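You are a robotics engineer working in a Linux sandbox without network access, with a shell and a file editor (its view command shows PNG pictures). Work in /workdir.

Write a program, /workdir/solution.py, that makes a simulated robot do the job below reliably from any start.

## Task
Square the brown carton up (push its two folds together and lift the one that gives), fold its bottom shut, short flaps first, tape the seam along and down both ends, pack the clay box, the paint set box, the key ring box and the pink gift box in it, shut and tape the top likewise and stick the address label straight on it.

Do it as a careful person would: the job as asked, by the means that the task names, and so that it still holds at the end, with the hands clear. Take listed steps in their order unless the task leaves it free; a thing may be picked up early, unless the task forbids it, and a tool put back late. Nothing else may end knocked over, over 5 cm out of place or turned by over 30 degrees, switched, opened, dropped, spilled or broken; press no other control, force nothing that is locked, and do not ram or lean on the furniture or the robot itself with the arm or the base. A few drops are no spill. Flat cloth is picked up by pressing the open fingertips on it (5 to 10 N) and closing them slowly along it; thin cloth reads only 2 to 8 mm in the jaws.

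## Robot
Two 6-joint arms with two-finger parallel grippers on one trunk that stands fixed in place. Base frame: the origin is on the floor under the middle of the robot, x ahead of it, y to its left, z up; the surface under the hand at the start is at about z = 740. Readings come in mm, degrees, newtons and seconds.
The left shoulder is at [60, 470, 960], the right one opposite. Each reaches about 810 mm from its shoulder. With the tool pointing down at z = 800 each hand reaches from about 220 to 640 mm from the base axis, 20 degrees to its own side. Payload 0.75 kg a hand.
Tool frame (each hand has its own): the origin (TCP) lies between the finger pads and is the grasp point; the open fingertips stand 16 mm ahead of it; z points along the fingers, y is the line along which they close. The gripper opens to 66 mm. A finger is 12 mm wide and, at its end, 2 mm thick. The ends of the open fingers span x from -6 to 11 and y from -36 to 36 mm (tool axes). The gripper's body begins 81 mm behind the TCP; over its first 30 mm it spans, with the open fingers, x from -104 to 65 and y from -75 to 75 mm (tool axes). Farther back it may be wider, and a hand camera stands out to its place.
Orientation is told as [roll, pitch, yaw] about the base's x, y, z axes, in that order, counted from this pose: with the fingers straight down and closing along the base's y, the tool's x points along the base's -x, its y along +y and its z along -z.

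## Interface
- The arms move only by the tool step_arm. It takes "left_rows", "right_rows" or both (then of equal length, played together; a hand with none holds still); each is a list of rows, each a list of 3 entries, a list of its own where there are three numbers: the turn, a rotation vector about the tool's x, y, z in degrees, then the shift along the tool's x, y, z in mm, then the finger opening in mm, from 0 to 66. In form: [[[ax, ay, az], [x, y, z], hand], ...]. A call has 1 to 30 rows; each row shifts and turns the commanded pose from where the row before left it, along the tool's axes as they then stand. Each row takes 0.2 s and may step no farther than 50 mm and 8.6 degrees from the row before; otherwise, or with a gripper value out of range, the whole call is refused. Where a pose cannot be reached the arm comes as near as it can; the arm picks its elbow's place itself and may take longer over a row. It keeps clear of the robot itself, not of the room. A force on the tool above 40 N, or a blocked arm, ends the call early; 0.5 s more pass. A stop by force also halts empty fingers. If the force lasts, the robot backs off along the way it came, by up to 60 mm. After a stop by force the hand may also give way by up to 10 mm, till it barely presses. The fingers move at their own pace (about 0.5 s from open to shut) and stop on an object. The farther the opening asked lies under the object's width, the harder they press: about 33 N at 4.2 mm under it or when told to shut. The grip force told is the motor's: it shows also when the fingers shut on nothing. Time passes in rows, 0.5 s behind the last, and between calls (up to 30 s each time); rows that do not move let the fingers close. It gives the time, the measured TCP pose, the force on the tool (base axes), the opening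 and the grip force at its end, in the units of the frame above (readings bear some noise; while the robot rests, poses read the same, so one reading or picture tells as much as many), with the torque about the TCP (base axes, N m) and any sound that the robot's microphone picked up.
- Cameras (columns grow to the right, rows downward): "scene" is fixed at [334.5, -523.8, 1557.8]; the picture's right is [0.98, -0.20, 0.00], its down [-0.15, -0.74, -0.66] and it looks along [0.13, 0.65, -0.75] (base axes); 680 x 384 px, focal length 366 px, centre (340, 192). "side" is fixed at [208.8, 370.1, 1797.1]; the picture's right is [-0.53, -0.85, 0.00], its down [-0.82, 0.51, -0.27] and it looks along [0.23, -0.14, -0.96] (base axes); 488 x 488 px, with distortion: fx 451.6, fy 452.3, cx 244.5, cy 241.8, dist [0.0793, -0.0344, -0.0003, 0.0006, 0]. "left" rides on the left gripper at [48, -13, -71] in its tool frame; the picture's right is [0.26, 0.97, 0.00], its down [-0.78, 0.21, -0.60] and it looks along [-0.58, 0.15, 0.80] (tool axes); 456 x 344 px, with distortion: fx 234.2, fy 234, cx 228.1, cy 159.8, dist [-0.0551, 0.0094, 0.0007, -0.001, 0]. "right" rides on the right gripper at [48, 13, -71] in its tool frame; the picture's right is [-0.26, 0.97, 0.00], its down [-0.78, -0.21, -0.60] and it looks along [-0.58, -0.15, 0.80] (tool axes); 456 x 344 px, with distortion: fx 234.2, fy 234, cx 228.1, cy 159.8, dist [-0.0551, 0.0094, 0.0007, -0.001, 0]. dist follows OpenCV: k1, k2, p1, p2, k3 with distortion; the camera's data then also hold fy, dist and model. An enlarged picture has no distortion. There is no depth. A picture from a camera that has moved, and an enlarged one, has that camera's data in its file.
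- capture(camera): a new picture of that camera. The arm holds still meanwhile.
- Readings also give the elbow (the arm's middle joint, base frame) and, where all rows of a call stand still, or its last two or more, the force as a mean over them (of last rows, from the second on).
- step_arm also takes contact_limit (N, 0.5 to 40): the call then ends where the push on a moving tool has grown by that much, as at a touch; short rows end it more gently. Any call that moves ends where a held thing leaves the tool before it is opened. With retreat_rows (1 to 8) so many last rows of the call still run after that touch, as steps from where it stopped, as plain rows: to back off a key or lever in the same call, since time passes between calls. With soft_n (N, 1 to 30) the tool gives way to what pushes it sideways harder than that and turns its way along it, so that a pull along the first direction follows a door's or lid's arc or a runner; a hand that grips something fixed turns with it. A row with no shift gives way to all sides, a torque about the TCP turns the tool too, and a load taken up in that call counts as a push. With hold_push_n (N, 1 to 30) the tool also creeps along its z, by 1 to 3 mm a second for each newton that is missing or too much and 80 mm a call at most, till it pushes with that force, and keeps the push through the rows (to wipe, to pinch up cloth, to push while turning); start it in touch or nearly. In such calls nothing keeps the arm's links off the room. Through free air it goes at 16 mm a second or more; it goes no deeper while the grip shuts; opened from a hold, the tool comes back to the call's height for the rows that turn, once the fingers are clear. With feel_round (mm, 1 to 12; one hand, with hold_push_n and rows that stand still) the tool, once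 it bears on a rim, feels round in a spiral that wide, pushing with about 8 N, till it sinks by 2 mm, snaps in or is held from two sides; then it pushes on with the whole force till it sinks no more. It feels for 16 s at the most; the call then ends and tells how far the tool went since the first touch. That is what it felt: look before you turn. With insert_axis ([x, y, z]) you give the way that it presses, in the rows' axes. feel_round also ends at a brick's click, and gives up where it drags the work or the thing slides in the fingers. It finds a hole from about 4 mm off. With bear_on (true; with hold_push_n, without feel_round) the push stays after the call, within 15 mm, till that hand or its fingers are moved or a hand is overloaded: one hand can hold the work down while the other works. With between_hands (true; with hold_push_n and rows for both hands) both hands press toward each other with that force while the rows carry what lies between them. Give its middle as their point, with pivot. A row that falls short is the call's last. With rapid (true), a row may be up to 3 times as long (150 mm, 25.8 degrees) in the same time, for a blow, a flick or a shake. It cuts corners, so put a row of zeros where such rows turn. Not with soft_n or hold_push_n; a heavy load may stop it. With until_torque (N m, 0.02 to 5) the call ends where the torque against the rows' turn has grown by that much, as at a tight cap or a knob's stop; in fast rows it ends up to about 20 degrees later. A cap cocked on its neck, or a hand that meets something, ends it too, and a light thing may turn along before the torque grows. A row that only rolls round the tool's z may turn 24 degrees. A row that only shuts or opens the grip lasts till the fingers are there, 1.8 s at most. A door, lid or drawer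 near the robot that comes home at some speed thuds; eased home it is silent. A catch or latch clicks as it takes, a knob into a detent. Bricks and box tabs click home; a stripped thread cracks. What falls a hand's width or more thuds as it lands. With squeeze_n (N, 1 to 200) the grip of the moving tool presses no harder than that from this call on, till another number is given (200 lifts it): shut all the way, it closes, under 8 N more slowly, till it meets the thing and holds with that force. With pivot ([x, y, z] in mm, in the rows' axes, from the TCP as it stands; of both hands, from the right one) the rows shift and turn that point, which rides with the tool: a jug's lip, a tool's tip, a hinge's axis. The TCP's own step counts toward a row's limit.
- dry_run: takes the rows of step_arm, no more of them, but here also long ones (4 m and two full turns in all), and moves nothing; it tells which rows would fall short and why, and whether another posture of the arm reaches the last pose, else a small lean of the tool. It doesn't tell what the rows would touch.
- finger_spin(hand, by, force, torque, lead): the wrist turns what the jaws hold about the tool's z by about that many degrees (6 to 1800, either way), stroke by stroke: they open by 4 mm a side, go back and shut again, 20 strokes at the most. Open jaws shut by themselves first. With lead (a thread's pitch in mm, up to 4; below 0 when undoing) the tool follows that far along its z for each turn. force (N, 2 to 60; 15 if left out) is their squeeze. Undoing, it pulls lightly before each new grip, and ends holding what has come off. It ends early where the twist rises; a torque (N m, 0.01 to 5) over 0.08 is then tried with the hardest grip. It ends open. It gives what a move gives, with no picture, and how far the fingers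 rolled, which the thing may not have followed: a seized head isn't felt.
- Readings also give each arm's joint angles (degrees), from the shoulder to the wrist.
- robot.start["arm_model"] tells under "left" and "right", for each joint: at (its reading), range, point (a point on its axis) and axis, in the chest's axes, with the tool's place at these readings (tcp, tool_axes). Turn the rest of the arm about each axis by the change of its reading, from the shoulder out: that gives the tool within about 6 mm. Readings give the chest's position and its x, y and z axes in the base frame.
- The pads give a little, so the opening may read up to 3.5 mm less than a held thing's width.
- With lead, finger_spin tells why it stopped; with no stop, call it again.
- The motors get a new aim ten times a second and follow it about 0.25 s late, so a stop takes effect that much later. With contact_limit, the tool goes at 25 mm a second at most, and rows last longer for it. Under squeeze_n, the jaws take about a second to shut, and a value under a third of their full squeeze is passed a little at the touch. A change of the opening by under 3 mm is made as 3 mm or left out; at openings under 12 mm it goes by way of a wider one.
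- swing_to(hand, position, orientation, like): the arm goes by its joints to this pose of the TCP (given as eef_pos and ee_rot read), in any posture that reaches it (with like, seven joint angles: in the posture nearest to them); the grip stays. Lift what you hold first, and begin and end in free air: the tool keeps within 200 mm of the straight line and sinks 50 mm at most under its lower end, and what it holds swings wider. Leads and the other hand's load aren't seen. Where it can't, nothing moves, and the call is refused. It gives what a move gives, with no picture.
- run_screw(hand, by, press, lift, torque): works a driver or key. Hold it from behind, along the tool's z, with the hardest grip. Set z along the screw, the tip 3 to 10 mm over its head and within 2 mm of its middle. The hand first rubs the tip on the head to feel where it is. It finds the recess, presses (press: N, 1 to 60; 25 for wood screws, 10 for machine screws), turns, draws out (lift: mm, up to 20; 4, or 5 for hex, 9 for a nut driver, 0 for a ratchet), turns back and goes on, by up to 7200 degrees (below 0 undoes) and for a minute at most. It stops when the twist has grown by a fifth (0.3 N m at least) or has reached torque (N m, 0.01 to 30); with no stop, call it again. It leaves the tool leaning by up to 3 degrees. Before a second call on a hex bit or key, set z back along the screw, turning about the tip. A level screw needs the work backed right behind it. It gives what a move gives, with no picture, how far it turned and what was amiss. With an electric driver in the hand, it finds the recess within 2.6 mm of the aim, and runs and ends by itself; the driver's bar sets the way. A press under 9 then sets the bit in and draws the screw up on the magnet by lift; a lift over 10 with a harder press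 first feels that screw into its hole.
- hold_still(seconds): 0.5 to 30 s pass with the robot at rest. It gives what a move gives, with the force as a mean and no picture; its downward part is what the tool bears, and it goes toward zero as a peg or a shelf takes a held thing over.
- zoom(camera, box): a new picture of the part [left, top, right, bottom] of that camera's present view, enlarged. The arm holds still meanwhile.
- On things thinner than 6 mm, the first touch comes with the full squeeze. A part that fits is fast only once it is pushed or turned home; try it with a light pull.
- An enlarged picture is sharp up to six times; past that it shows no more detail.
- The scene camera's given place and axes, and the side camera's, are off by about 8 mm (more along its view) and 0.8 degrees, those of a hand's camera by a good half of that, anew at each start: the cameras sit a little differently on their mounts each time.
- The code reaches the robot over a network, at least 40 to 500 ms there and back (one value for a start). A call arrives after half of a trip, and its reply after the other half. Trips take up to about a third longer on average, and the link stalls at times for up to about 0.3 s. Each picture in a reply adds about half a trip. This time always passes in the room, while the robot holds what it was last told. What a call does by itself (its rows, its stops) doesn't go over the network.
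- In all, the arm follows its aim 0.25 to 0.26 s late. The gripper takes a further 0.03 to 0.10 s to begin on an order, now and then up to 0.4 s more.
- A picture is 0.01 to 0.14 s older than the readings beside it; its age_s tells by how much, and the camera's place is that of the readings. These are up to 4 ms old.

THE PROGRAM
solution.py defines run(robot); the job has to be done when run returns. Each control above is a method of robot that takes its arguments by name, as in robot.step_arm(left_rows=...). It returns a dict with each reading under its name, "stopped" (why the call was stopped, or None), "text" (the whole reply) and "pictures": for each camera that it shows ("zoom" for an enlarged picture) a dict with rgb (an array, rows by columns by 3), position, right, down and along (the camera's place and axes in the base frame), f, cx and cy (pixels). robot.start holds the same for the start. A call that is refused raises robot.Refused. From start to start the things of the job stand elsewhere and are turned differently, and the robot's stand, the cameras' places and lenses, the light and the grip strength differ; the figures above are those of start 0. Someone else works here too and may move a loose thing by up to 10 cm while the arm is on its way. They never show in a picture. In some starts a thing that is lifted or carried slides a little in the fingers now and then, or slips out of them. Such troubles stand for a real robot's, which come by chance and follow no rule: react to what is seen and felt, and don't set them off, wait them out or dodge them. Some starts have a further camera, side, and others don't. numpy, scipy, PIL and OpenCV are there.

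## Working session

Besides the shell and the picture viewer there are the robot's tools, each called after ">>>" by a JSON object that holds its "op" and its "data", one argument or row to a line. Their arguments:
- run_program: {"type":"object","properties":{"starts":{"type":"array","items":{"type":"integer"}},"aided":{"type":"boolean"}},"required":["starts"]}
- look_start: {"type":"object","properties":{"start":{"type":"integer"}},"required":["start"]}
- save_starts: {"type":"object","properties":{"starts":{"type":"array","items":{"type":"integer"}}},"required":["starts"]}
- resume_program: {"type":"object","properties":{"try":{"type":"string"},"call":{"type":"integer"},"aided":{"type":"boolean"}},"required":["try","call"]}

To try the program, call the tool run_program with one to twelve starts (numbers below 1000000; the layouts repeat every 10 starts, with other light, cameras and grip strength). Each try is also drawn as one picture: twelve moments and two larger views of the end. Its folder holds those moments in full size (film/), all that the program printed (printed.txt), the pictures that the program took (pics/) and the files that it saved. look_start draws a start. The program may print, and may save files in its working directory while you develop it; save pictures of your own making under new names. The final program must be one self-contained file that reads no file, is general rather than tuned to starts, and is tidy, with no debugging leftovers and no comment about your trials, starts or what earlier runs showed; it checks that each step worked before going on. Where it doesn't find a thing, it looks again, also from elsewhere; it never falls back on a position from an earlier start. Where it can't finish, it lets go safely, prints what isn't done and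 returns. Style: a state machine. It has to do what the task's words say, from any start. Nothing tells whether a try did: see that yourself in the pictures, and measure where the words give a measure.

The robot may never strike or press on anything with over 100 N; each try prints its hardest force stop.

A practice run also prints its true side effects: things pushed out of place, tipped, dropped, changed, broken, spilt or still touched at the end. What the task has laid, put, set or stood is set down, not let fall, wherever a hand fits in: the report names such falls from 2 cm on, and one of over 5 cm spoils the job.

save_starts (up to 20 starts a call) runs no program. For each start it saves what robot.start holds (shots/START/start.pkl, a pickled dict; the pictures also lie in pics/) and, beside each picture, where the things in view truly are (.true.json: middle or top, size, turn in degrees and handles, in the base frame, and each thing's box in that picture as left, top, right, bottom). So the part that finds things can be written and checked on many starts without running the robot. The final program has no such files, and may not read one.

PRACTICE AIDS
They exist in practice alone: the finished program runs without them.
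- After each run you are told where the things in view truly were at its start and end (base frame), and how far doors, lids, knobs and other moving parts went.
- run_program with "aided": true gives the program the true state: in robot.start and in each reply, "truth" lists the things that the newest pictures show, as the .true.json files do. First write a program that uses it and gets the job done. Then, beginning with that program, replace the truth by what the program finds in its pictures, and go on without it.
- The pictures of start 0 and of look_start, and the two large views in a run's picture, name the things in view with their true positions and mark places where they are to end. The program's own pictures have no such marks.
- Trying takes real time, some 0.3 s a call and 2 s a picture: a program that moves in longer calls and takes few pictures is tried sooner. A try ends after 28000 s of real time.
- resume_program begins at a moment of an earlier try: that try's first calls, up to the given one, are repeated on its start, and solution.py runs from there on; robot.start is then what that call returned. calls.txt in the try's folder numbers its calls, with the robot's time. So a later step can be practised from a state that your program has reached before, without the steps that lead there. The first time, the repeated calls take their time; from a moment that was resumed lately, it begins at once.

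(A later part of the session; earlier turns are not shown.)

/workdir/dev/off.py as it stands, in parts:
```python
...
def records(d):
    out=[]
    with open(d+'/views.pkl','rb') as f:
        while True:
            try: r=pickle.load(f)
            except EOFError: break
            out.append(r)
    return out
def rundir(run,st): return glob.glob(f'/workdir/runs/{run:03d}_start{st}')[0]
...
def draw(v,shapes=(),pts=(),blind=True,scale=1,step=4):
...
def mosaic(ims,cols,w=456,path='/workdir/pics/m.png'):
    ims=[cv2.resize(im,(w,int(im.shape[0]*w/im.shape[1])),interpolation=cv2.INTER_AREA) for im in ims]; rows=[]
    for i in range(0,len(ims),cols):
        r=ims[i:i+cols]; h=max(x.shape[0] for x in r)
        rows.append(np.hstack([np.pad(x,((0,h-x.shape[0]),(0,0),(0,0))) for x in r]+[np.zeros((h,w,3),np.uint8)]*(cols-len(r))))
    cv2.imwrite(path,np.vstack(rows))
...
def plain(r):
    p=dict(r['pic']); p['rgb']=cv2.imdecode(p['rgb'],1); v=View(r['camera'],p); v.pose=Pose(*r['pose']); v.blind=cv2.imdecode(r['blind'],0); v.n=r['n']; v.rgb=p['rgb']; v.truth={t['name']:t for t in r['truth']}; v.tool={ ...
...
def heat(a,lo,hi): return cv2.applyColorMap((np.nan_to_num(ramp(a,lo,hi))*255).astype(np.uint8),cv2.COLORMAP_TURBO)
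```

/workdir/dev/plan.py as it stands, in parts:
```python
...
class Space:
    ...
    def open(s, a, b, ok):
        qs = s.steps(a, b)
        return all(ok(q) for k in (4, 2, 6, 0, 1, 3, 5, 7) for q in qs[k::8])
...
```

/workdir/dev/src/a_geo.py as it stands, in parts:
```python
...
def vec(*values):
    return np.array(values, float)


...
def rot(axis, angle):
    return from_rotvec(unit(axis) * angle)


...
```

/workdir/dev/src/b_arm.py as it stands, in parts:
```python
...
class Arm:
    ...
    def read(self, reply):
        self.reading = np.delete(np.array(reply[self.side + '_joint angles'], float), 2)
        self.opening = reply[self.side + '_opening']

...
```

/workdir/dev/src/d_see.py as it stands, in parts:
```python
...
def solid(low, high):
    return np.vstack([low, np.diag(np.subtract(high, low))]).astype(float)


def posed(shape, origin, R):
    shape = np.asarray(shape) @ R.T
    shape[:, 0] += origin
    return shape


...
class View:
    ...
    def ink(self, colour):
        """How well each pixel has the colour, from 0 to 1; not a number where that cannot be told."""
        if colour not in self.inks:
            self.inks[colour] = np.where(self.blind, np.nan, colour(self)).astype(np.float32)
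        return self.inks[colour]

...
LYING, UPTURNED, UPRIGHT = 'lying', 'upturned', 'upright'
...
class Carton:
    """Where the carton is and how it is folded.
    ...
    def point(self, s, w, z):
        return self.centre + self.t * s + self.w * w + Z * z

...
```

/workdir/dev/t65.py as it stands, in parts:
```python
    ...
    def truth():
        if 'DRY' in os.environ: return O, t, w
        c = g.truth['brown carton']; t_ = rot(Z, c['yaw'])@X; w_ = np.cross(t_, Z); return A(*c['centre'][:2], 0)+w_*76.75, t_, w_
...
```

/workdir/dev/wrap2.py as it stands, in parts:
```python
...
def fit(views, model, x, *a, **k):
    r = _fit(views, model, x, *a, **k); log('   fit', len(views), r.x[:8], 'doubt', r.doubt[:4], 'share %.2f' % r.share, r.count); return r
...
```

View /workdir/runs/101_start20/film.png

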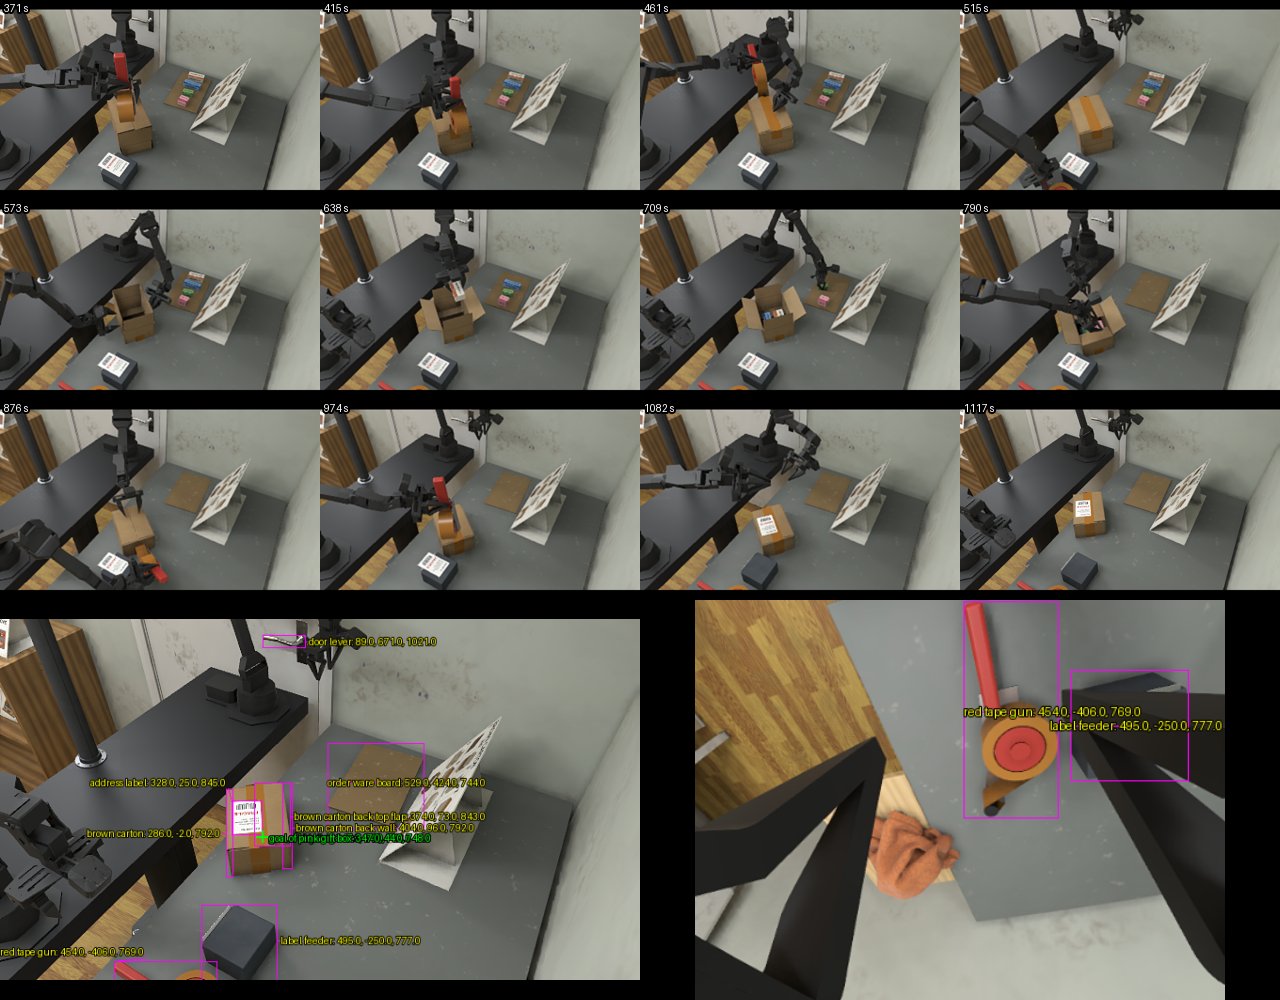

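```bash
cd /workdir/runs/101_start20; ls -la --time-style=full-iso | head -40; ls pics | wc -l; ls film; sed -n '/STATE true_up/,$p' log.txt | cut -c1-220 | grep -v "  L" | head -120
```

```text
total 201408
drwxr-xr-x   4 agent agent     4096 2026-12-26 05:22:38.708908947 +0000 .
drwxr-xr-x 129 agent agent     4096 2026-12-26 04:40:45.340802937 +0000 ..
-rw-r--r--   1 agent agent    11341 1970-01-01 00:00:00.000000000 +0000 calls.txt
-rw-r--r--   1 agent agent  8500479 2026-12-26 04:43:58.710002038 +0000 ck_301_take_box_613.0.pkl
-rw-r--r--   1 agent agent  8500422 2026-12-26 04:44:10.896791065 +0000 ck_312_put_box_633.4.pkl
-rw-r--r--   1 agent agent  8500276 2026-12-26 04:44:24.270228510 +0000 ck_321_take_box_649.5.pkl
-rw-r--r--   1 agent agent  8500211 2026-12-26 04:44:34.013434189 +0000 ck_331_put_box_666.7.pkl
-rw-r--r--   1 agent agent  8500012 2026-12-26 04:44:48.554571810 +0000 ck_340_take_box_685.2.pkl
-rw-r--r--   1 agent agent  8500091 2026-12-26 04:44:54.626507003 +0000 ck_347_take_box_696.2.pkl
-rw-r--r--   1 agent agent  8499945 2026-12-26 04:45:06.620644112 +0000 ck_361_put_box_715.5.pkl
-rw-r--r--   1 agent agent  8499754 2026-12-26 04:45:18.944814477 +0000 ck_370_take_box_730.8.pkl
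-rw-r--r--   1 agent agent  8499687 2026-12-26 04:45:29.205699726 +0000 ck_382_put_box_748.3.pkl
-rw-r--r--   1 agent agent  8499495 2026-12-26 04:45:41.077279607 +0000 ck_391_take_box_761.9.pkl
-rw-r--r--   1 agent agent  8499513 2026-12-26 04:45:41.080126539 +0000 ck_391_true_up_761.9.pkl
-rw-r--r--   1 agent agent  8499509 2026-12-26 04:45:46.698062177 +0000 ck_397_crease_767.2.pkl
-rw-r--r--   1 agent agent  8499540 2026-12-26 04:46:04.532816400 +0000 ck_403_shut_789.7.pkl
-rw-r--r--   1 agent agent  8499497 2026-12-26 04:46:41.568063413 +0000 ck_424_fetch_gun_832.0.pkl
-rw-r--r--   1 agent agent  8499512 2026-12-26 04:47:16.875857027 +0000 ck_435_tape_first_end_864.5.pkl
-rw-r--r--   1 agent agent  8499622 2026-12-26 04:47:57.856821180 +0000 ck_455_tape_seam_900.1.pkl
-rw-r--r--   1 agent agent  8499633 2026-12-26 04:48:40.405799543 +0000 ck_467_tape_last_end_937.8.pkl
-rw-r--r--   1 agent agent  8499623 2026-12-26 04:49:10.737186867 +0000 ck_486_return_gun_970.0.pkl
-rw-r--r--   1 agent agent  8499481 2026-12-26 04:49:28.188824990 +0000 ck_494_inspect_tape_994.6.pkl
-rw-r--r--   1 agent agent  8499883 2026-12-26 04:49:44.828343581 +0000 ck_508_fetch_label_1016.1.pkl
-rw-r--r--   1 agent agent  8500008 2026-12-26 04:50:10.636676531 +0000 ck_529_lay_label_1054.3.pkl
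-rw-r--r--   1 agent agent  8499908 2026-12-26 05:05:28.580743245 +0000 ck_544_smooth_label_1085.4.pkl
drwxr-xr-x   2 agent agent     4096 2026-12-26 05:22:38.680908946 +0000 film
-rw-r--r--   1 agent agent  1387305 1970-01-01 00:00:00.000000000 +0000 film.png
-rw-r--r--   1 agent agent    18065 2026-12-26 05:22:15.648907974 +0000 log.txt
drwxr-xr-x   2 agent agent     4096 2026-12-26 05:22:16.686196888 +0000 pics
-rw-r--r--   1 agent agent       22 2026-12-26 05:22:16.716908019 +0000 printed.txt
-rw-r--r--   1 agent agent    97831 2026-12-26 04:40:45.348706946 +0000 solution.py
-rw-r--r--   1 agent agent 17619449 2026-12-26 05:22:16.716908019 +0000 views.pkl
132
00_371s.png
01_415s.png
02_461s.png
03_515s.png
04_573s.png
05_638s.png
06_709s.png
07_790s.png
08_876s.png
09_974s.png
10_1082s.png
11_1117s.png
391 STATE true_up t 761.9 tries 0
397    fit 4 [382.7  39.4 137.5  92.6   0.8 -58.4   1.5 -59.8] doubt [0.2 0.3 0.1 0.3] share 0.75 473
397    truth C[329.0, -19.0, 792.0] y137.0 t90 ftf=-60 Btf=-57 rw=87 Bw=92 lw=87 rbf=96 fbf=90
397 STATE crease t 767.2 tries 0
403 STATE shut t 789.7 tries 0
409    fit 4 [422.5 -33.8 139.6  93.3 100.  -58.2 101.4 -61.2] doubt [0.2 0.2 0.1 0.2] share 0.88 483
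409    truth C[371.0, -95.0, 792.0] y140.0 t90 ftf=-59 Btf=-57 rtf=101 ltf=101 rw=87 Bw=92 lw=87 rbf=90
421    fit 3 [425.2 -31.7 139.2  93.1 100.   37.5 100.   90. ] doubt [0.2 0.3 0.2 0.3] share 0.82 278
421    truth C[373.0, -92.0, 792.0] y139.0 t90 ftf=90 ltf=101 Btf=36 rtf=101 fbf=90 lw=87 lbf=89 Bw=92 Bbf=90
424 STATE fetch_gun t 832.0 tries 0
426    fit 1 [ 413.3 -421.9   -0.8  767.7] doubt [0.6 0.2 0.2 1.5] share 0.98 118
426    note tape gun [ 413.3 -421.9   -0.8  767.7] [459.0, -406.0, 769.0] -1.0
435 STATE tape_first_end t 864.5 tries 0
437    fit 1 [ 83.9  -3.4 -11.1  -0. ] doubt [0.3 0.5 0.8 0.1] share 0.62 115
438    grasp [ 83.9  -3.4 -11.1   0. ] true [ 84.3   0.6 -12.9  -0.6   3.5] o 21.6 grip 33.5
439       roller s -144 w -0 z -44 aim [-143.  -47.  -54.] push 0.0 F 0.2 give 0.0 dq [-0.1 -0.5 -0.1] o 21.6  
440   NOTE heard: rip
440       roller s -123 w -1 z -51 aim [-128.   -49.8  -54. ] push 2.0 F 1.1 give 0.0 dq [0.4 0.3 0.7] o 21.6  RIP
441       roller s -122 w 1 z -50 aim [-124.   -49.8  -54. ] push 6.3 F 6.0 give 0.0 dq [0.1 0.3 0.5] o 21.6  
442       roller s -122 w 1 z -49 aim [-123.4  -49.2  -54. ] push 6.3 F 6.1 give 0.0 dq [0.1 0.4 0.5] o 21.6  
443       roller s -122 w 1 z -48 aim [-123.   -48.7  -54. ] push 6.3 F 6.2 give 0.0 dq [0.  0.4 0.5] o 21.6  
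444       roller s -122 w 0 z -48 aim [-122.8  -44.   -55. ] push 6.3 F 5.9 give 0.0 dq [ 0.2  0.4 -0.7] o 21.6  
445       roller s -121 w 0 z -47 aim [-122.   -38.2  -56. ] push 6.3 F 5.8 give 0.0 dq [ 0.2  0.5 -1.7] o 21.6  
446   NOTE heard: rip
446       roller s -121 w 1 z -39 aim [-121.   -31.7  -57. ] push 6.3 F 5.7 give 0.0 dq [ 0.3  0.2 -2. ] o 21.6  RIP
447       roller s -120 w 1 z -35 aim [-119.7  -26.2  -58. ] push 6.3 F 5.6 give 0.0 dq [ 0.3  0.4 -2.4] o 22.0  
448       roller s -120 w 1 z -29 aim [-118.4  -19.1  -59. ] push 6.3 F 6.0 give 1.7 dq [ 0.1  0.4 -2.4] o 22.4  
449       roller s -122 w -0 z -23 aim [-117.8  -12.5  -60. ] push 6.3 F 6.5 give 3.4 dq [-0.1  0.3 -2.6] o 22.4  
450   NOTE heard: rip
450       roller s -121 w -1 z -18 aim [-118.3   -7.6  -61. ] push 6.3 F 6.4 give 3.4 dq [-0.   0.3 -2.8] o 22.4  RIP
451       roller s -122 w -0 z -11 aim [-118.5   -2.8  -62. ] push 6.3 F 6.6 give 3.4 dq [-0.1  0.3 -2.2] o 22.4  
452       roller s -122 w -1 z -6 aim [-119.1   -3.   -62. ] push 1.0 F 1.6 give 3.4 dq [-0.3  0.2 -0.6] o 22.4  
453       roller s -136 w -0 z 2 aim [-138.   -3.  -62.] push 0.0 F 0.2 give 3.4 dq [ 0.1 -0.7  0.2] o 22.4  
455       roller s -110 w 0 z 34 aim [-110.   34.    0.] push 0.0 F 0.1 give 0.0 dq [-0.   0.1  0.1] o 21.6  
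455 STATE tape_seam t 900.1 tries 0
456    fit 1 [ 83.4  -3.4 -11.1   0. ] doubt [0.1 0.1 0.1 0.1] share 0.44 83
457    grasp [ 83.4  -3.4 -11.1   0. ] true [ 84.9  -1.1 -13.1   0.5   2.9] o 21.6 grip 32.7
458   NOTE heard: rip
458       roller s -98 w 0 z 8 aim [-97.   9.   0.] push 8.0 F 0.1 give 0.0 dq [ 0.   0.1 -1.2] o 21.6  RIP
459   NOTE heard: rip, rip
459       roller s -24 w 0 z 8 aim [-14.    7.9   0. ] push 12.0 F 1.1 give 0.0 dq [-0.5 -0.1 -1.5] o 21.6  RIP
460   NOTE heard: rip
461   NOTE heard: rip, rip, rip, rip
462   NOTE heard: rip, rip
462       roller s 104 w 1 z 9 aim [110.    7.9  27. ] push 12.0 F 0.3 give 0.0 dq [-0.1  0.3 -1.1] o 21.6  RIP
463       roller s 105 w 1 z 9 aim [105.    7.9  38.8] push 4.6 F 0.1 give 0.0 dq [ 0.  -0.1  0.2] o 21.6  
467       roller s 140 w 0 z 32 aim [140.  30.  60.] push 0.0 F 0.1 give 0.0 dq [-0.  -0.1 -0.1] o 21.6  
467 STATE tape_last_end t 937.8 tries 0
468       roller s 143 w -0 z -7 aim [143. -11.  69.] push 0.0 F 0.3 give 0.0 dq [ 0.1 -0.2 -0.6] o 21.6  
469       roller s 123 w -0 z -16 aim [128.  -14.9  69. ] push 2.0 F 1.4 give -0.0 dq [-0.3  0.5 -0.5] o 21.6  
470   NOTE heard: rip
470       roller s 122 w -0 z -13 aim [124.  -14.9  69. ] push 6.3 F 6.3 give -0.0 dq [ 0.   0.4 -0.9] o 21.6  RIP
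471       roller s 122 w 0 z -13 aim [124.1 -14.3  69. ] push 6.3 F 6.3 give -0.0 dq [ 0.   0.5 -0.8] o 21.6  
472       roller s 121 w -0 z -14 aim [124.1 -13.7  69. ] push 6.3 F 6.3 give -0.0 dq [ 0.   0.6 -0.7] o 21.6  
473   NOTE heard: rip
473       roller s 121 w 0 z -15 aim [124.1 -17.7  68.1] push 6.3 F 6.2 give -0.0 dq [-0.   0.4 -0.9] o 21.6  RIP
474       roller s 121 w 0 z -18 aim [124.  -22.4  67.2] push 6.3 F 6.4 give -0.0 dq [ 0.   0.3 -1.3] o 21.6  
475       roller s 120 w 0 z -21 aim [124.2 -27.6  66.4] push 6.3 F 6.3 give -0.0 dq [ 0.   0.1 -1.7] o 21.6  
476       roller s 121 w 1 z -26 aim [124.2 -33.1  65.5] push 6.3 F 6.0 give -0.0 dq [-0.1 -0.  -1.2] o 21.6  
477       roller s 121 w 2 z -31 aim [123.6 -38.5  64.6] push 6.3 F 6.1 give -0.0 dq [-0.1 -0.2 -1.3] o 21.6  
478   NOTE heard: rip
478       roller s 120 w 1 z -36 aim [123.2 -44.   63.8] push 6.3 F 6.2 give -0.0 dq [-0.1 -0.2 -1.5] o 21.6  RIP
479       roller s 119 w 2 z -42 aim [123.  -49.4  62.9] push 6.3 F 5.7 give -0.0 dq [-0.2 -0.2 -1.2] o 22.0  
480       roller s 120 w 3 z -46 aim [121.9 -53.3  62. ] push 6.3 F 6.2 give -1.7 dq [-0.1 -0.1 -0.9] o 22.0  
481       roller s 120 w 2 z -47 aim [121.6 -53.7  62. ] push 1.0 F 0.9 give -1.7 dq [-0.  -0.1 -0.7] o 22.0  
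482       roller s 138 w -0 z -50 aim [138.  -53.7  62. ] push 0.0 F 0.3 give -1.7 dq [ 0.1 -0.1 -0.6] o 22.0  
483   NOTE heard: snap
483       roller s 188 w -2 z 41 aim [190.  45.  42.] push 0.0 F 0.5 give 0.0 dq [ 0.2  0.6 -0.9] o 22.0  
486       roller s 147 w 1 z 49 aim [150.  50.  10.] push 0.0 F 0.0 give 0.0 dq [-0.   0.3 -0.6] o 22.0  
486 STATE return_gun t 970.0 tries 0
492    note tape gun [ 409.7 -421.4    0.4  765.9] [528.0, -155.0, 1020.0] 49.0
494 STATE inspect_tape t 994.6 tries 0
496    fit 1 [ 407.8 -422.3   -0.8  767.7] doubt [0.6 0.2 0.2 1.5] share 0.99 119
496    note tape gun [ 407.8 -422.3   -0.8  767.7] [454.0, -406.0, 769.0] -1.0
502    fit 4 [425.7 -33.  139.5  93.3 100.4  85.2 100.   81.4] doubt [0.3 0.3 0.1 0.3] share 0.86 433
502    truth C[374.0, -94.0, 792.0] y139.0 t90 ftf=90 rtf=103 Btf=90 ltf=101 rw=87 Bw=92 lw=87 rbf=89 fbf=90
508    gaps 0
508 STATE fetch_label t 1016.1 tries 0
514    fit 4 [425.8 -33.5 139.5  93.  100.4  84.4 100.   81.3] doubt [0.2 0.2 0.1 0.3] share 0.83 401
514    truth C[374.0, -94.0, 792.0] y139.0 t90 ftf=90 rtf=103 Btf=90 ltf=101 rw=87 Bw=92 lw=87 rbf=89 fbf=90
516    fit 1 [ 472.5 -250.     0.4  813.2] doubt [0.3 0.2 0.3 1. ] share 0.99 146
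516    note address label [ 472.5 -250.     0.4  813.2] [469.0, -250.0, 815.0] -90.0
529 STATE lay_label t 1054.3 tries 0
544 STATE smooth_label t 1085.4 tries 0
550    fit 4 [425.8 -33.1 139.4  93.1 110.4  84.6 100.   80.9] doubt [0.2 0.2 0.1 0.2] share 0.82 396
550    truth C[374.0, -94.0, 792.0] y139.0 t90 ftf=90 rtf=102 Btf=90 ltf=101 rw=87 Bw=92 lw=87 rbf=89 fbf=90
557 END C[286.0, -2.0, 792.0] y127.0 t90 clay box[373.0, 63.0, 763.0] y-52.0 t0 paint set[321.0, 23.0, 761.0] y-53.0 t0 key ring [324.0, 29.0, 787.0] y-52.0 t0 pink gift[372.0, 65.0, 797.0] y-53.0 t0 address l[328.0, 25.
558 END C[286.0, -2.0, 792.0] y127.0 t90 address l[328.0, 25.0, 845.0] y-143.0 t1 red tape [454.0, -406.0, 769.0] y-1.0 t0 label fee[495.0, -250.0, 777.0] y-90.0 t0 rtf=101 rw=87 Btf=90 Bw=92
```

```bash
cd /workdir/runs/101_start20; ls -la --time-style=full-iso pics | tail -45 | grep png | awk '{print $7,$9}'; tail -55 calls.txt; sed -n '/STATE fetch_label/,$p' log.txt | cut -c1-200 | grep "  L"
```

```text
00:00:00.000000000 555_zoom.png
00:00:00.000000000 556_zoom.png
00:00:00.000000000 557_zoom.png
00:00:00.000000000 558_zoom.png
00:00:00.000000000 560_left.png
00:00:00.000000000 562_right.png
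00:00:00.000000000 564_left.png
00:00:00.000000000 566_right.png
00:00:00.000000000 567_zoom.png
00:00:00.000000000 568_zoom.png
00:00:00.000000000 571_right.png
00:00:00.000000000 588_right.png
00:00:00.000000000 589_zoom.png
00:00:00.000000000 590_zoom.png
00:00:00.000000000 592_left.png
00:00:00.000000000 602_left.png
00:00:00.000000000 604_right.png
00:00:00.000000000 605_zoom.png
00:00:00.000000000 606_zoom.png
00:00:00.000000000 613_scene.png
00:00:00.000000000 614_side.png
00:00:00.000000000 615_zoom.png
00:00:00.000000000 616_zoom.png
506 1012.1 s capture
507 1016.1 s step_arm
508 1016.3 s capture
509 1019.3 s step_arm
510 1019.5 s capture
511 1023.1 s step_arm
512 1023.3 s capture
513 1023.6 s zoom
514 1023.9 s zoom
515 1027.2 s step_arm
516 1027.4 s capture
517 1032.2 s step_arm
518 1034.1 s swing_to
519 1038.0 s step_arm
520 1039.5 s step_arm
521 1040.4 s step_arm
522 1041.3 s step_arm
523 1043.4 s step_arm
524 1044.3 s step_arm
525 1045.3 s step_arm
526 1046.2 s step_arm
527 1047.7 s step_arm
528 1050.6 s step_arm
529 1054.3 s step_arm
530 1057.5 s step_arm
531 1059.7 s step_arm
532 1060.6 s step_arm
533 1060.8 s capture
534 1061.1 s zoom
535 1061.4 s zoom
536 1064.4 s step_arm
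537 1064.6 s capture
538 1068.8 s step_arm
539 1070.1 s step_arm
540 1073.4 s step_arm
541 1074.9 s step_arm
542 1080.1 s step_arm
543 1081.9 s swing_to
544 1085.4 s step_arm
545 1088.6 s step_arm
546 1088.7 s capture
547 1091.2 s step_arm
548 1091.4 s capture
549 1091.7 s zoom
550 1092.0 s zoom
551 1095.3 s step_arm
552 1097.8 s step_arm
553 1104.1 s step_arm
554 1105.4 s step_arm
555 1111.7 s step_arm
556 1115.2 s step_arm
557 1115.4 s capture
558 1115.7 s capture
559 1116.1 s zoom
560 1116.4 s zoom
520   L1755 r e[-0.8  0.1 -1.5] o25.6 F[-4 -1  6] q[151 -57]
521   L1756 r e[ 1.5 -0.1  1.8] o25.6 F[ 0 -2 -8] q[151 -57]
522   L1756 r e[ 0.4 -0.2 -0.3] o25.6 F[1 0 4] q[151 -57]
523   L1757 r e[-1.2 -0.1 -1.2] o25.6 F[-5 -2  4] q[145 -55]
524   L1758 r e[0.5 1.1 1.6] o25.6 F[-2 -1 -8] q[145 -55]
525   L1758 r e[ 0.4 -1.3 -2.4] o25.6 F[1 1 2] q[145 -55]
526   L1758 r e[-0.7  1.3  0.5] o25.6 F[ 3  2 -9] q[145 -55]
527   L1759 r e[ 1.9  1.3 11.6] o0.4 F[-7 -4  6] q[145 -55]
528   L1760 r e[-0.1  0.5  1.7] o0.0 F[ 5  1 -9] q[148 -48]
529   L1761 r e[-1.7 -0.4  1.6] o0.0 F[ 1  1 -8] q[150 -29]
530   L1770 r e[-1.2  0.5  2.6] o0.0 F[-2 -8  0] q[ 89 -72]
531   L1771 r e[-1.2  1.6  2.5] o0.0 F[0 2 4] q[ 90 -71]
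532   L1772 r e[ 0.  -0.2  0.6] o0.0 F[-2 -9  2] q[ 89 -72]
538   L1776 r e[ 1.7 -1.6  1.2] o0.0 F[-2 -9  4] q[ 87 -72]
539   L1777 r e[ 3.1 -2.2  3.1] o13.2 F[ 0 -3  1] q[ 87 -73]
540   L1779 r e[ 1.5 -0.9 -1. ] o14.0 F[ 2 10 -7] q[ 88 -76]
541   L1780 r e[-0.  -0.7 -0.1] o14.0 F[ 1  2 -5] q[ 87 -80]
553   L1793 r e[-0.2  0.9 -2.9] o50.0 F[ 2  3 -5] q[53 84]
555   L1793 r e[-0.2  0.2 -4.4] o0.0 F[ 1  4 -6] q[53 84]
```

```bash
cd /workdir/runs; for d in 095_start* 089_start*; do echo $d $(ls -l --time-style=+%H:%M:%S $d/start.pkl $d/log.txt | awk '{print $6}'); done; ls -l --time-style=+%H:%M:%S 087* 088* | grep -E "solution|log|ck|:$" | awk '{print $1,$6,$7}'; tail -22 088*/calls.txt; nproc; du -sh /workdir/runs; df -h /workdir | tail -1
```

```text
095_start20 04:00:19 03:46:17
095_start22 03:57:30 03:46:18
095_start25 03:59:40 03:46:20
089_start0 02:31:20 02:29:27
089_start1 02:30:52 02:29:07
089_start15 02:31:15 02:29:27
089_start18 02:30:50 02:29:07
089_start2 02:31:52 02:29:55
089_start3 02:31:11 02:29:26
089_start4 02:31:13 02:29:08
089_start5 02:31:39 02:29:57
089_start6 02:31:36 02:29:53
089_start7 02:31:21 02:29:29
089_start8 02:30:56 02:29:07
089_start9 02:31:37 02:29:53
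087_start9:  
-rw-r--r-- 02:07:39 ck_held.pkl
-rw-r--r-- 02:07:48 ck_over.pkl
-rw-r--r-- 02:07:48 log.txt
-rw-r--r-- 02:06:15 solution.py
088_start9:  
-rw-r--r-- 02:10:57 ck_laid.pkl
-rw-r--r-- 02:15:04 ck_out.pkl
-rw-r--r-- 02:15:04 log.txt
-rw-r--r-- 02:09:58 solution.py
560 870.0 s zoom
561 870.1 s zoom
562 870.3 s capture
563 873.6 s step_arm
564 873.8 s zoom
565 874.0 s zoom
566 874.1 s capture
567 876.7 s step_arm
568 876.9 s zoom
569 877.0 s zoom
570 879.5 s step_arm
571 879.7 s zoom
572 879.9 s zoom
573 882.2 s step_arm
574 882.3 s zoom
575 882.5 s zoom
576 883.6 s step_arm
577 883.7 s zoom
578 883.9 s zoom
579 887.4 s step_arm
580 887.5 s zoom
581 887.7 s zoom
2
3.9G	/workdir/runs
/dev/vda        252G  5.6G   76G   7% /
```

```bash
cd /workdir/runs/101_start20; python /workdir/dev/mos.py 3 456 pics/588_right.png pics/589_zoom.png pics/592_left.png pics/602_left.png pics/604_right.png pics/606_zoom.png pics/615_zoom.png pics/616_zoom.png pics/571_right.png
```

```text
/workdir/runs/101_start20 9 (1256, 1368, 3)
```

View /workdir/pics/m.png

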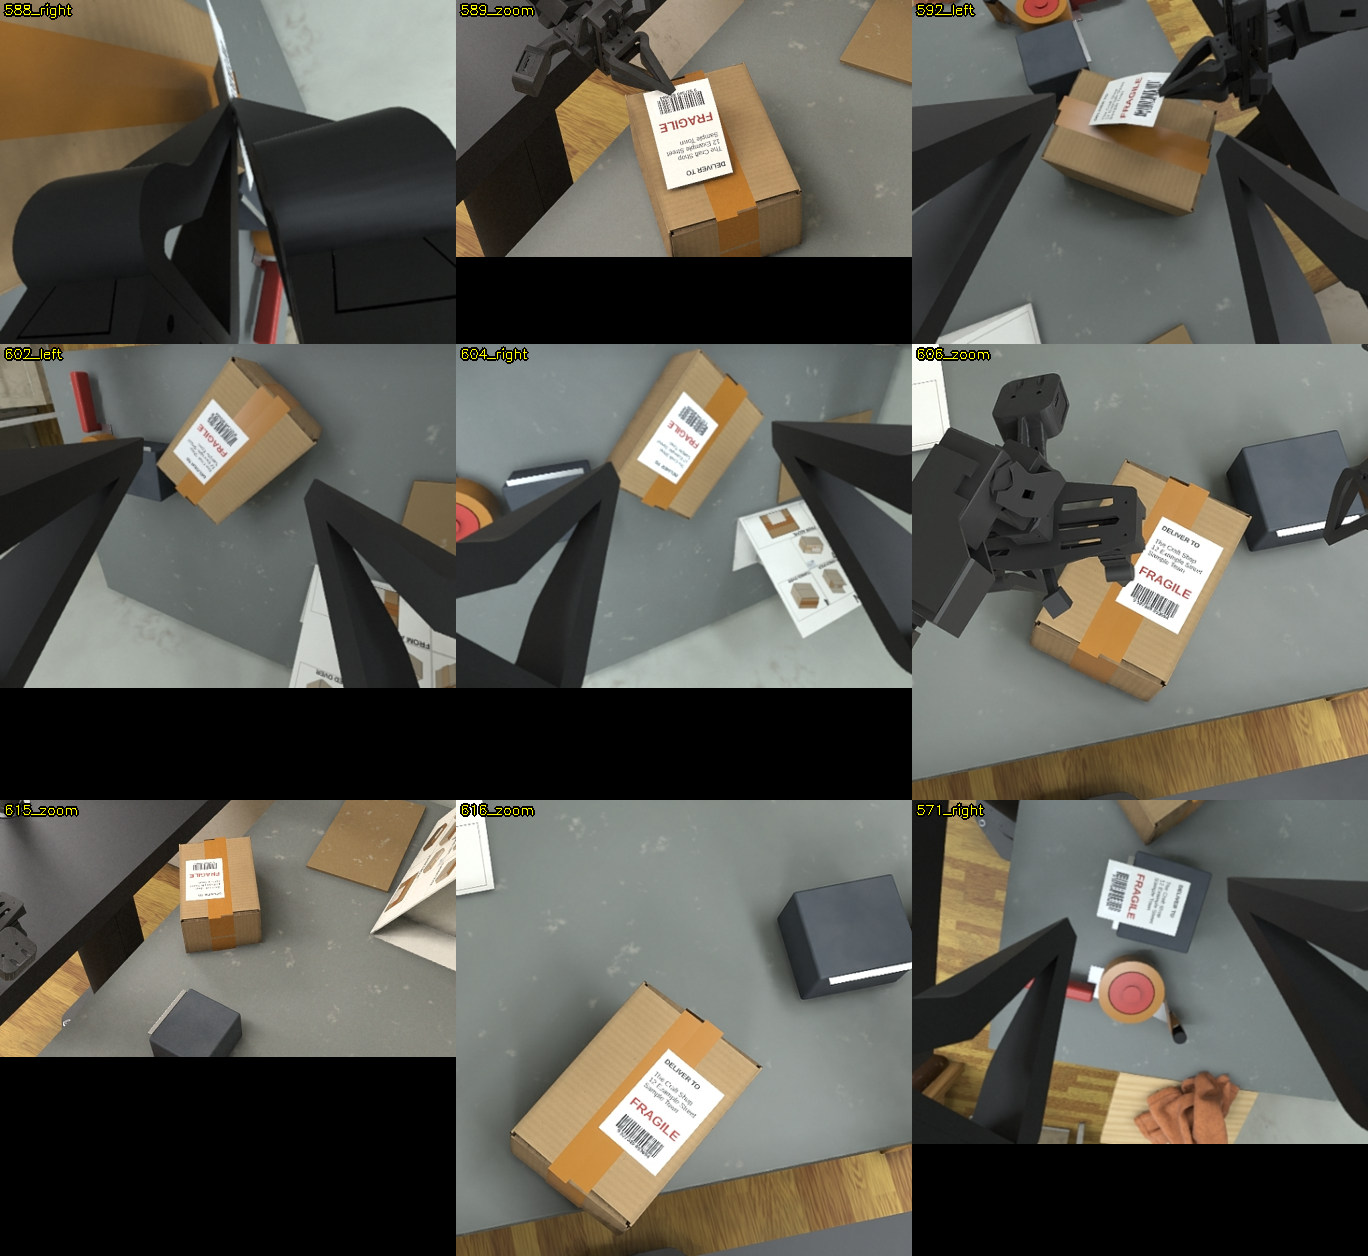

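```bash
cd /workdir/dev
cat > /tmp/t.py <<'EOF'
exec(open('/workdir/dev/off.py').read())
R=records(rundir(101,20)); V=[plain(r) for r in R if r['state']=='lay_label']
for v in V: print(v.n,v.camera,v.truth.get('address label'))
def hanging_label(x):
    edge, shape = vec(x[0], x[1], x[3]), []
    for share in (.2, .65, .95, 1.05):
        R = rot(Z, x[2]) @ rot(Y, 24 + x[4]*share)
        shape.append(posed([solid((0,-38,-.5),(28.5,38,0))], edge, R)[0])
        edge = edge + R[:,0]*28.5
    return np.array(shape)
c=Carton(UPRIGHT,425.8,-33.5,139.5); e=c.point(36,-28,c.top+70); x0=vec(e[0],e[1],c.heading-179,e[2],18); print(x0)
for vs in (V[1:],V[3:],V[1:2],V[2:3],V[1:2]+V[3:]):
    f=fit(vs,hanging_label,x0,(8,8,8,4,6),white,(18,12,8,5,3,3),step=5); print(f.x-x0,f.doubt,f.share,f.count)
f=fit(V[1:],hanging_label,x0,(8,8,8,4,6),white,(18,12,8,5,3,3),step=5)
ims=[draw(v,[hanging_label(f.x)],scale=2) for v in V[1:]]+[heat(v.ink(white),0,1) for v in V[1:]]
mosaic(ims,3)
V=[plain(r) for r in R if r['state']=='smooth_label']
for v in V: print(v.n,v.camera,v.truth.get('address label'))
EOF
python /tmp/t.py
```

```text
533 right {'name': 'address label', 'centre': [415.0, -62.0, 883.0], 'size': [76.0, 114.0, 0.0], 'yaw': -131.0, 'tilt': 38, 'foot_top_z': [851.0, 916.0]}
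534 scene {'name': 'address label', 'centre': [415.0, -62.0, 883.0], 'size': [76.0, 114.0, 0.0], 'yaw': -131.0, 'tilt': 38, 'foot_top_z': [851.0, 916.0]}
535 side {'name': 'address label', 'centre': [415.0, -62.0, 883.0], 'size': [76.0, 114.0, 0.0], 'yaw': -131.0, 'tilt': 38, 'foot_top_z': [851.0, 916.0]}
537 left {'name': 'address label', 'centre': [415.0, -62.0, 883.0], 'size': [76.0, 114.0, 0.0], 'yaw': -131.0, 'tilt': 38, 'foot_top_z': [851.0, 916.0]}
[380.24 -31.41 -39.5  915.    18.  ]
[ 1.89 -0.19 -1.25 -0.99 -3.52] [0.37 0.44 0.37 0.58 0.58] 0.9649805447470817 248
[ 1.43 -0.65 -0.2   1.54 -2.66] [1.11 2.07 0.92 3.1  0.81] 0.9285714285714286 78
[ 2.08 -0.54 -1.12 -0.53 -1.77] [1.49 1.87 0.59 2.79 4.42] 1.0 122
[ 3.11  0.13 -1.22  0.23 -2.5 ] [1.25 1.49 0.78 3.93 0.83] 1.0 51
[ 1.81 -0.23 -1.25 -1.02 -3.68] [0.37 0.46 0.39 0.59 0.69] 0.9563106796116505 197
546 left {'name': 'address label', 'centre': [409.0, -58.0, 845.0], 'size': [76.0, 114.0, 0.0], 'yaw': -132.0, 'tilt': 1, 'foot_top_z': [844.0, 846.0]}
548 right {'name': 'address label', 'centre': [409.0, -58.0, 845.0], 'size': [76.0, 114.0, 0.0], 'yaw': -132.0, 'tilt': 1, 'foot_top_z': [844.0, 846.0]}
549 scene {'name': 'address label', 'centre': [409.0, -58.0, 845.0], 'size': [76.0, 114.0, 0.0], 'yaw': -132.0, 'tilt': 1, 'foot_top_z': [844.0, 846.0]}
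550 side {'name': 'address label', 'centre': [409.0, -58.0, 845.0], 'size': [76.0, 114.0, 0.0], 'yaw': -132.0, 'tilt': 1, 'foot_top_z': [844.0, 846.0]}
557 scene {'name': 'address label', 'centre': [328.0, 25.0, 845.0], 'size': [76.0, 114.0, 0.0], 'yaw': -143.0, 'tilt': 1, 'foot_top_z': [844.0, 845.0]}
558 side {'name': 'address label', 'centre': [328.0, 25.0, 845.0], 'size': [76.0, 114.0, 0.0], 'yaw': -143.0, 'tilt': 1, 'foot_top_z': [844.0, 845.0]}
559 scene {'name': 'address label', 'centre': [328.0, 25.0, 845.0], 'size': [76.0, 114.0, 0.0], 'yaw': -143.0, 'tilt': 1, 'foot_top_z': [844.0, 845.0]}
560 side {'name': 'address label', 'centre': [328.0, 25.0, 845.0], 'size': [76.0, 114.0, 0.0], 'yaw': -143.0, 'tilt': 1, 'foot_top_z': [844.0, 845.0]}
```

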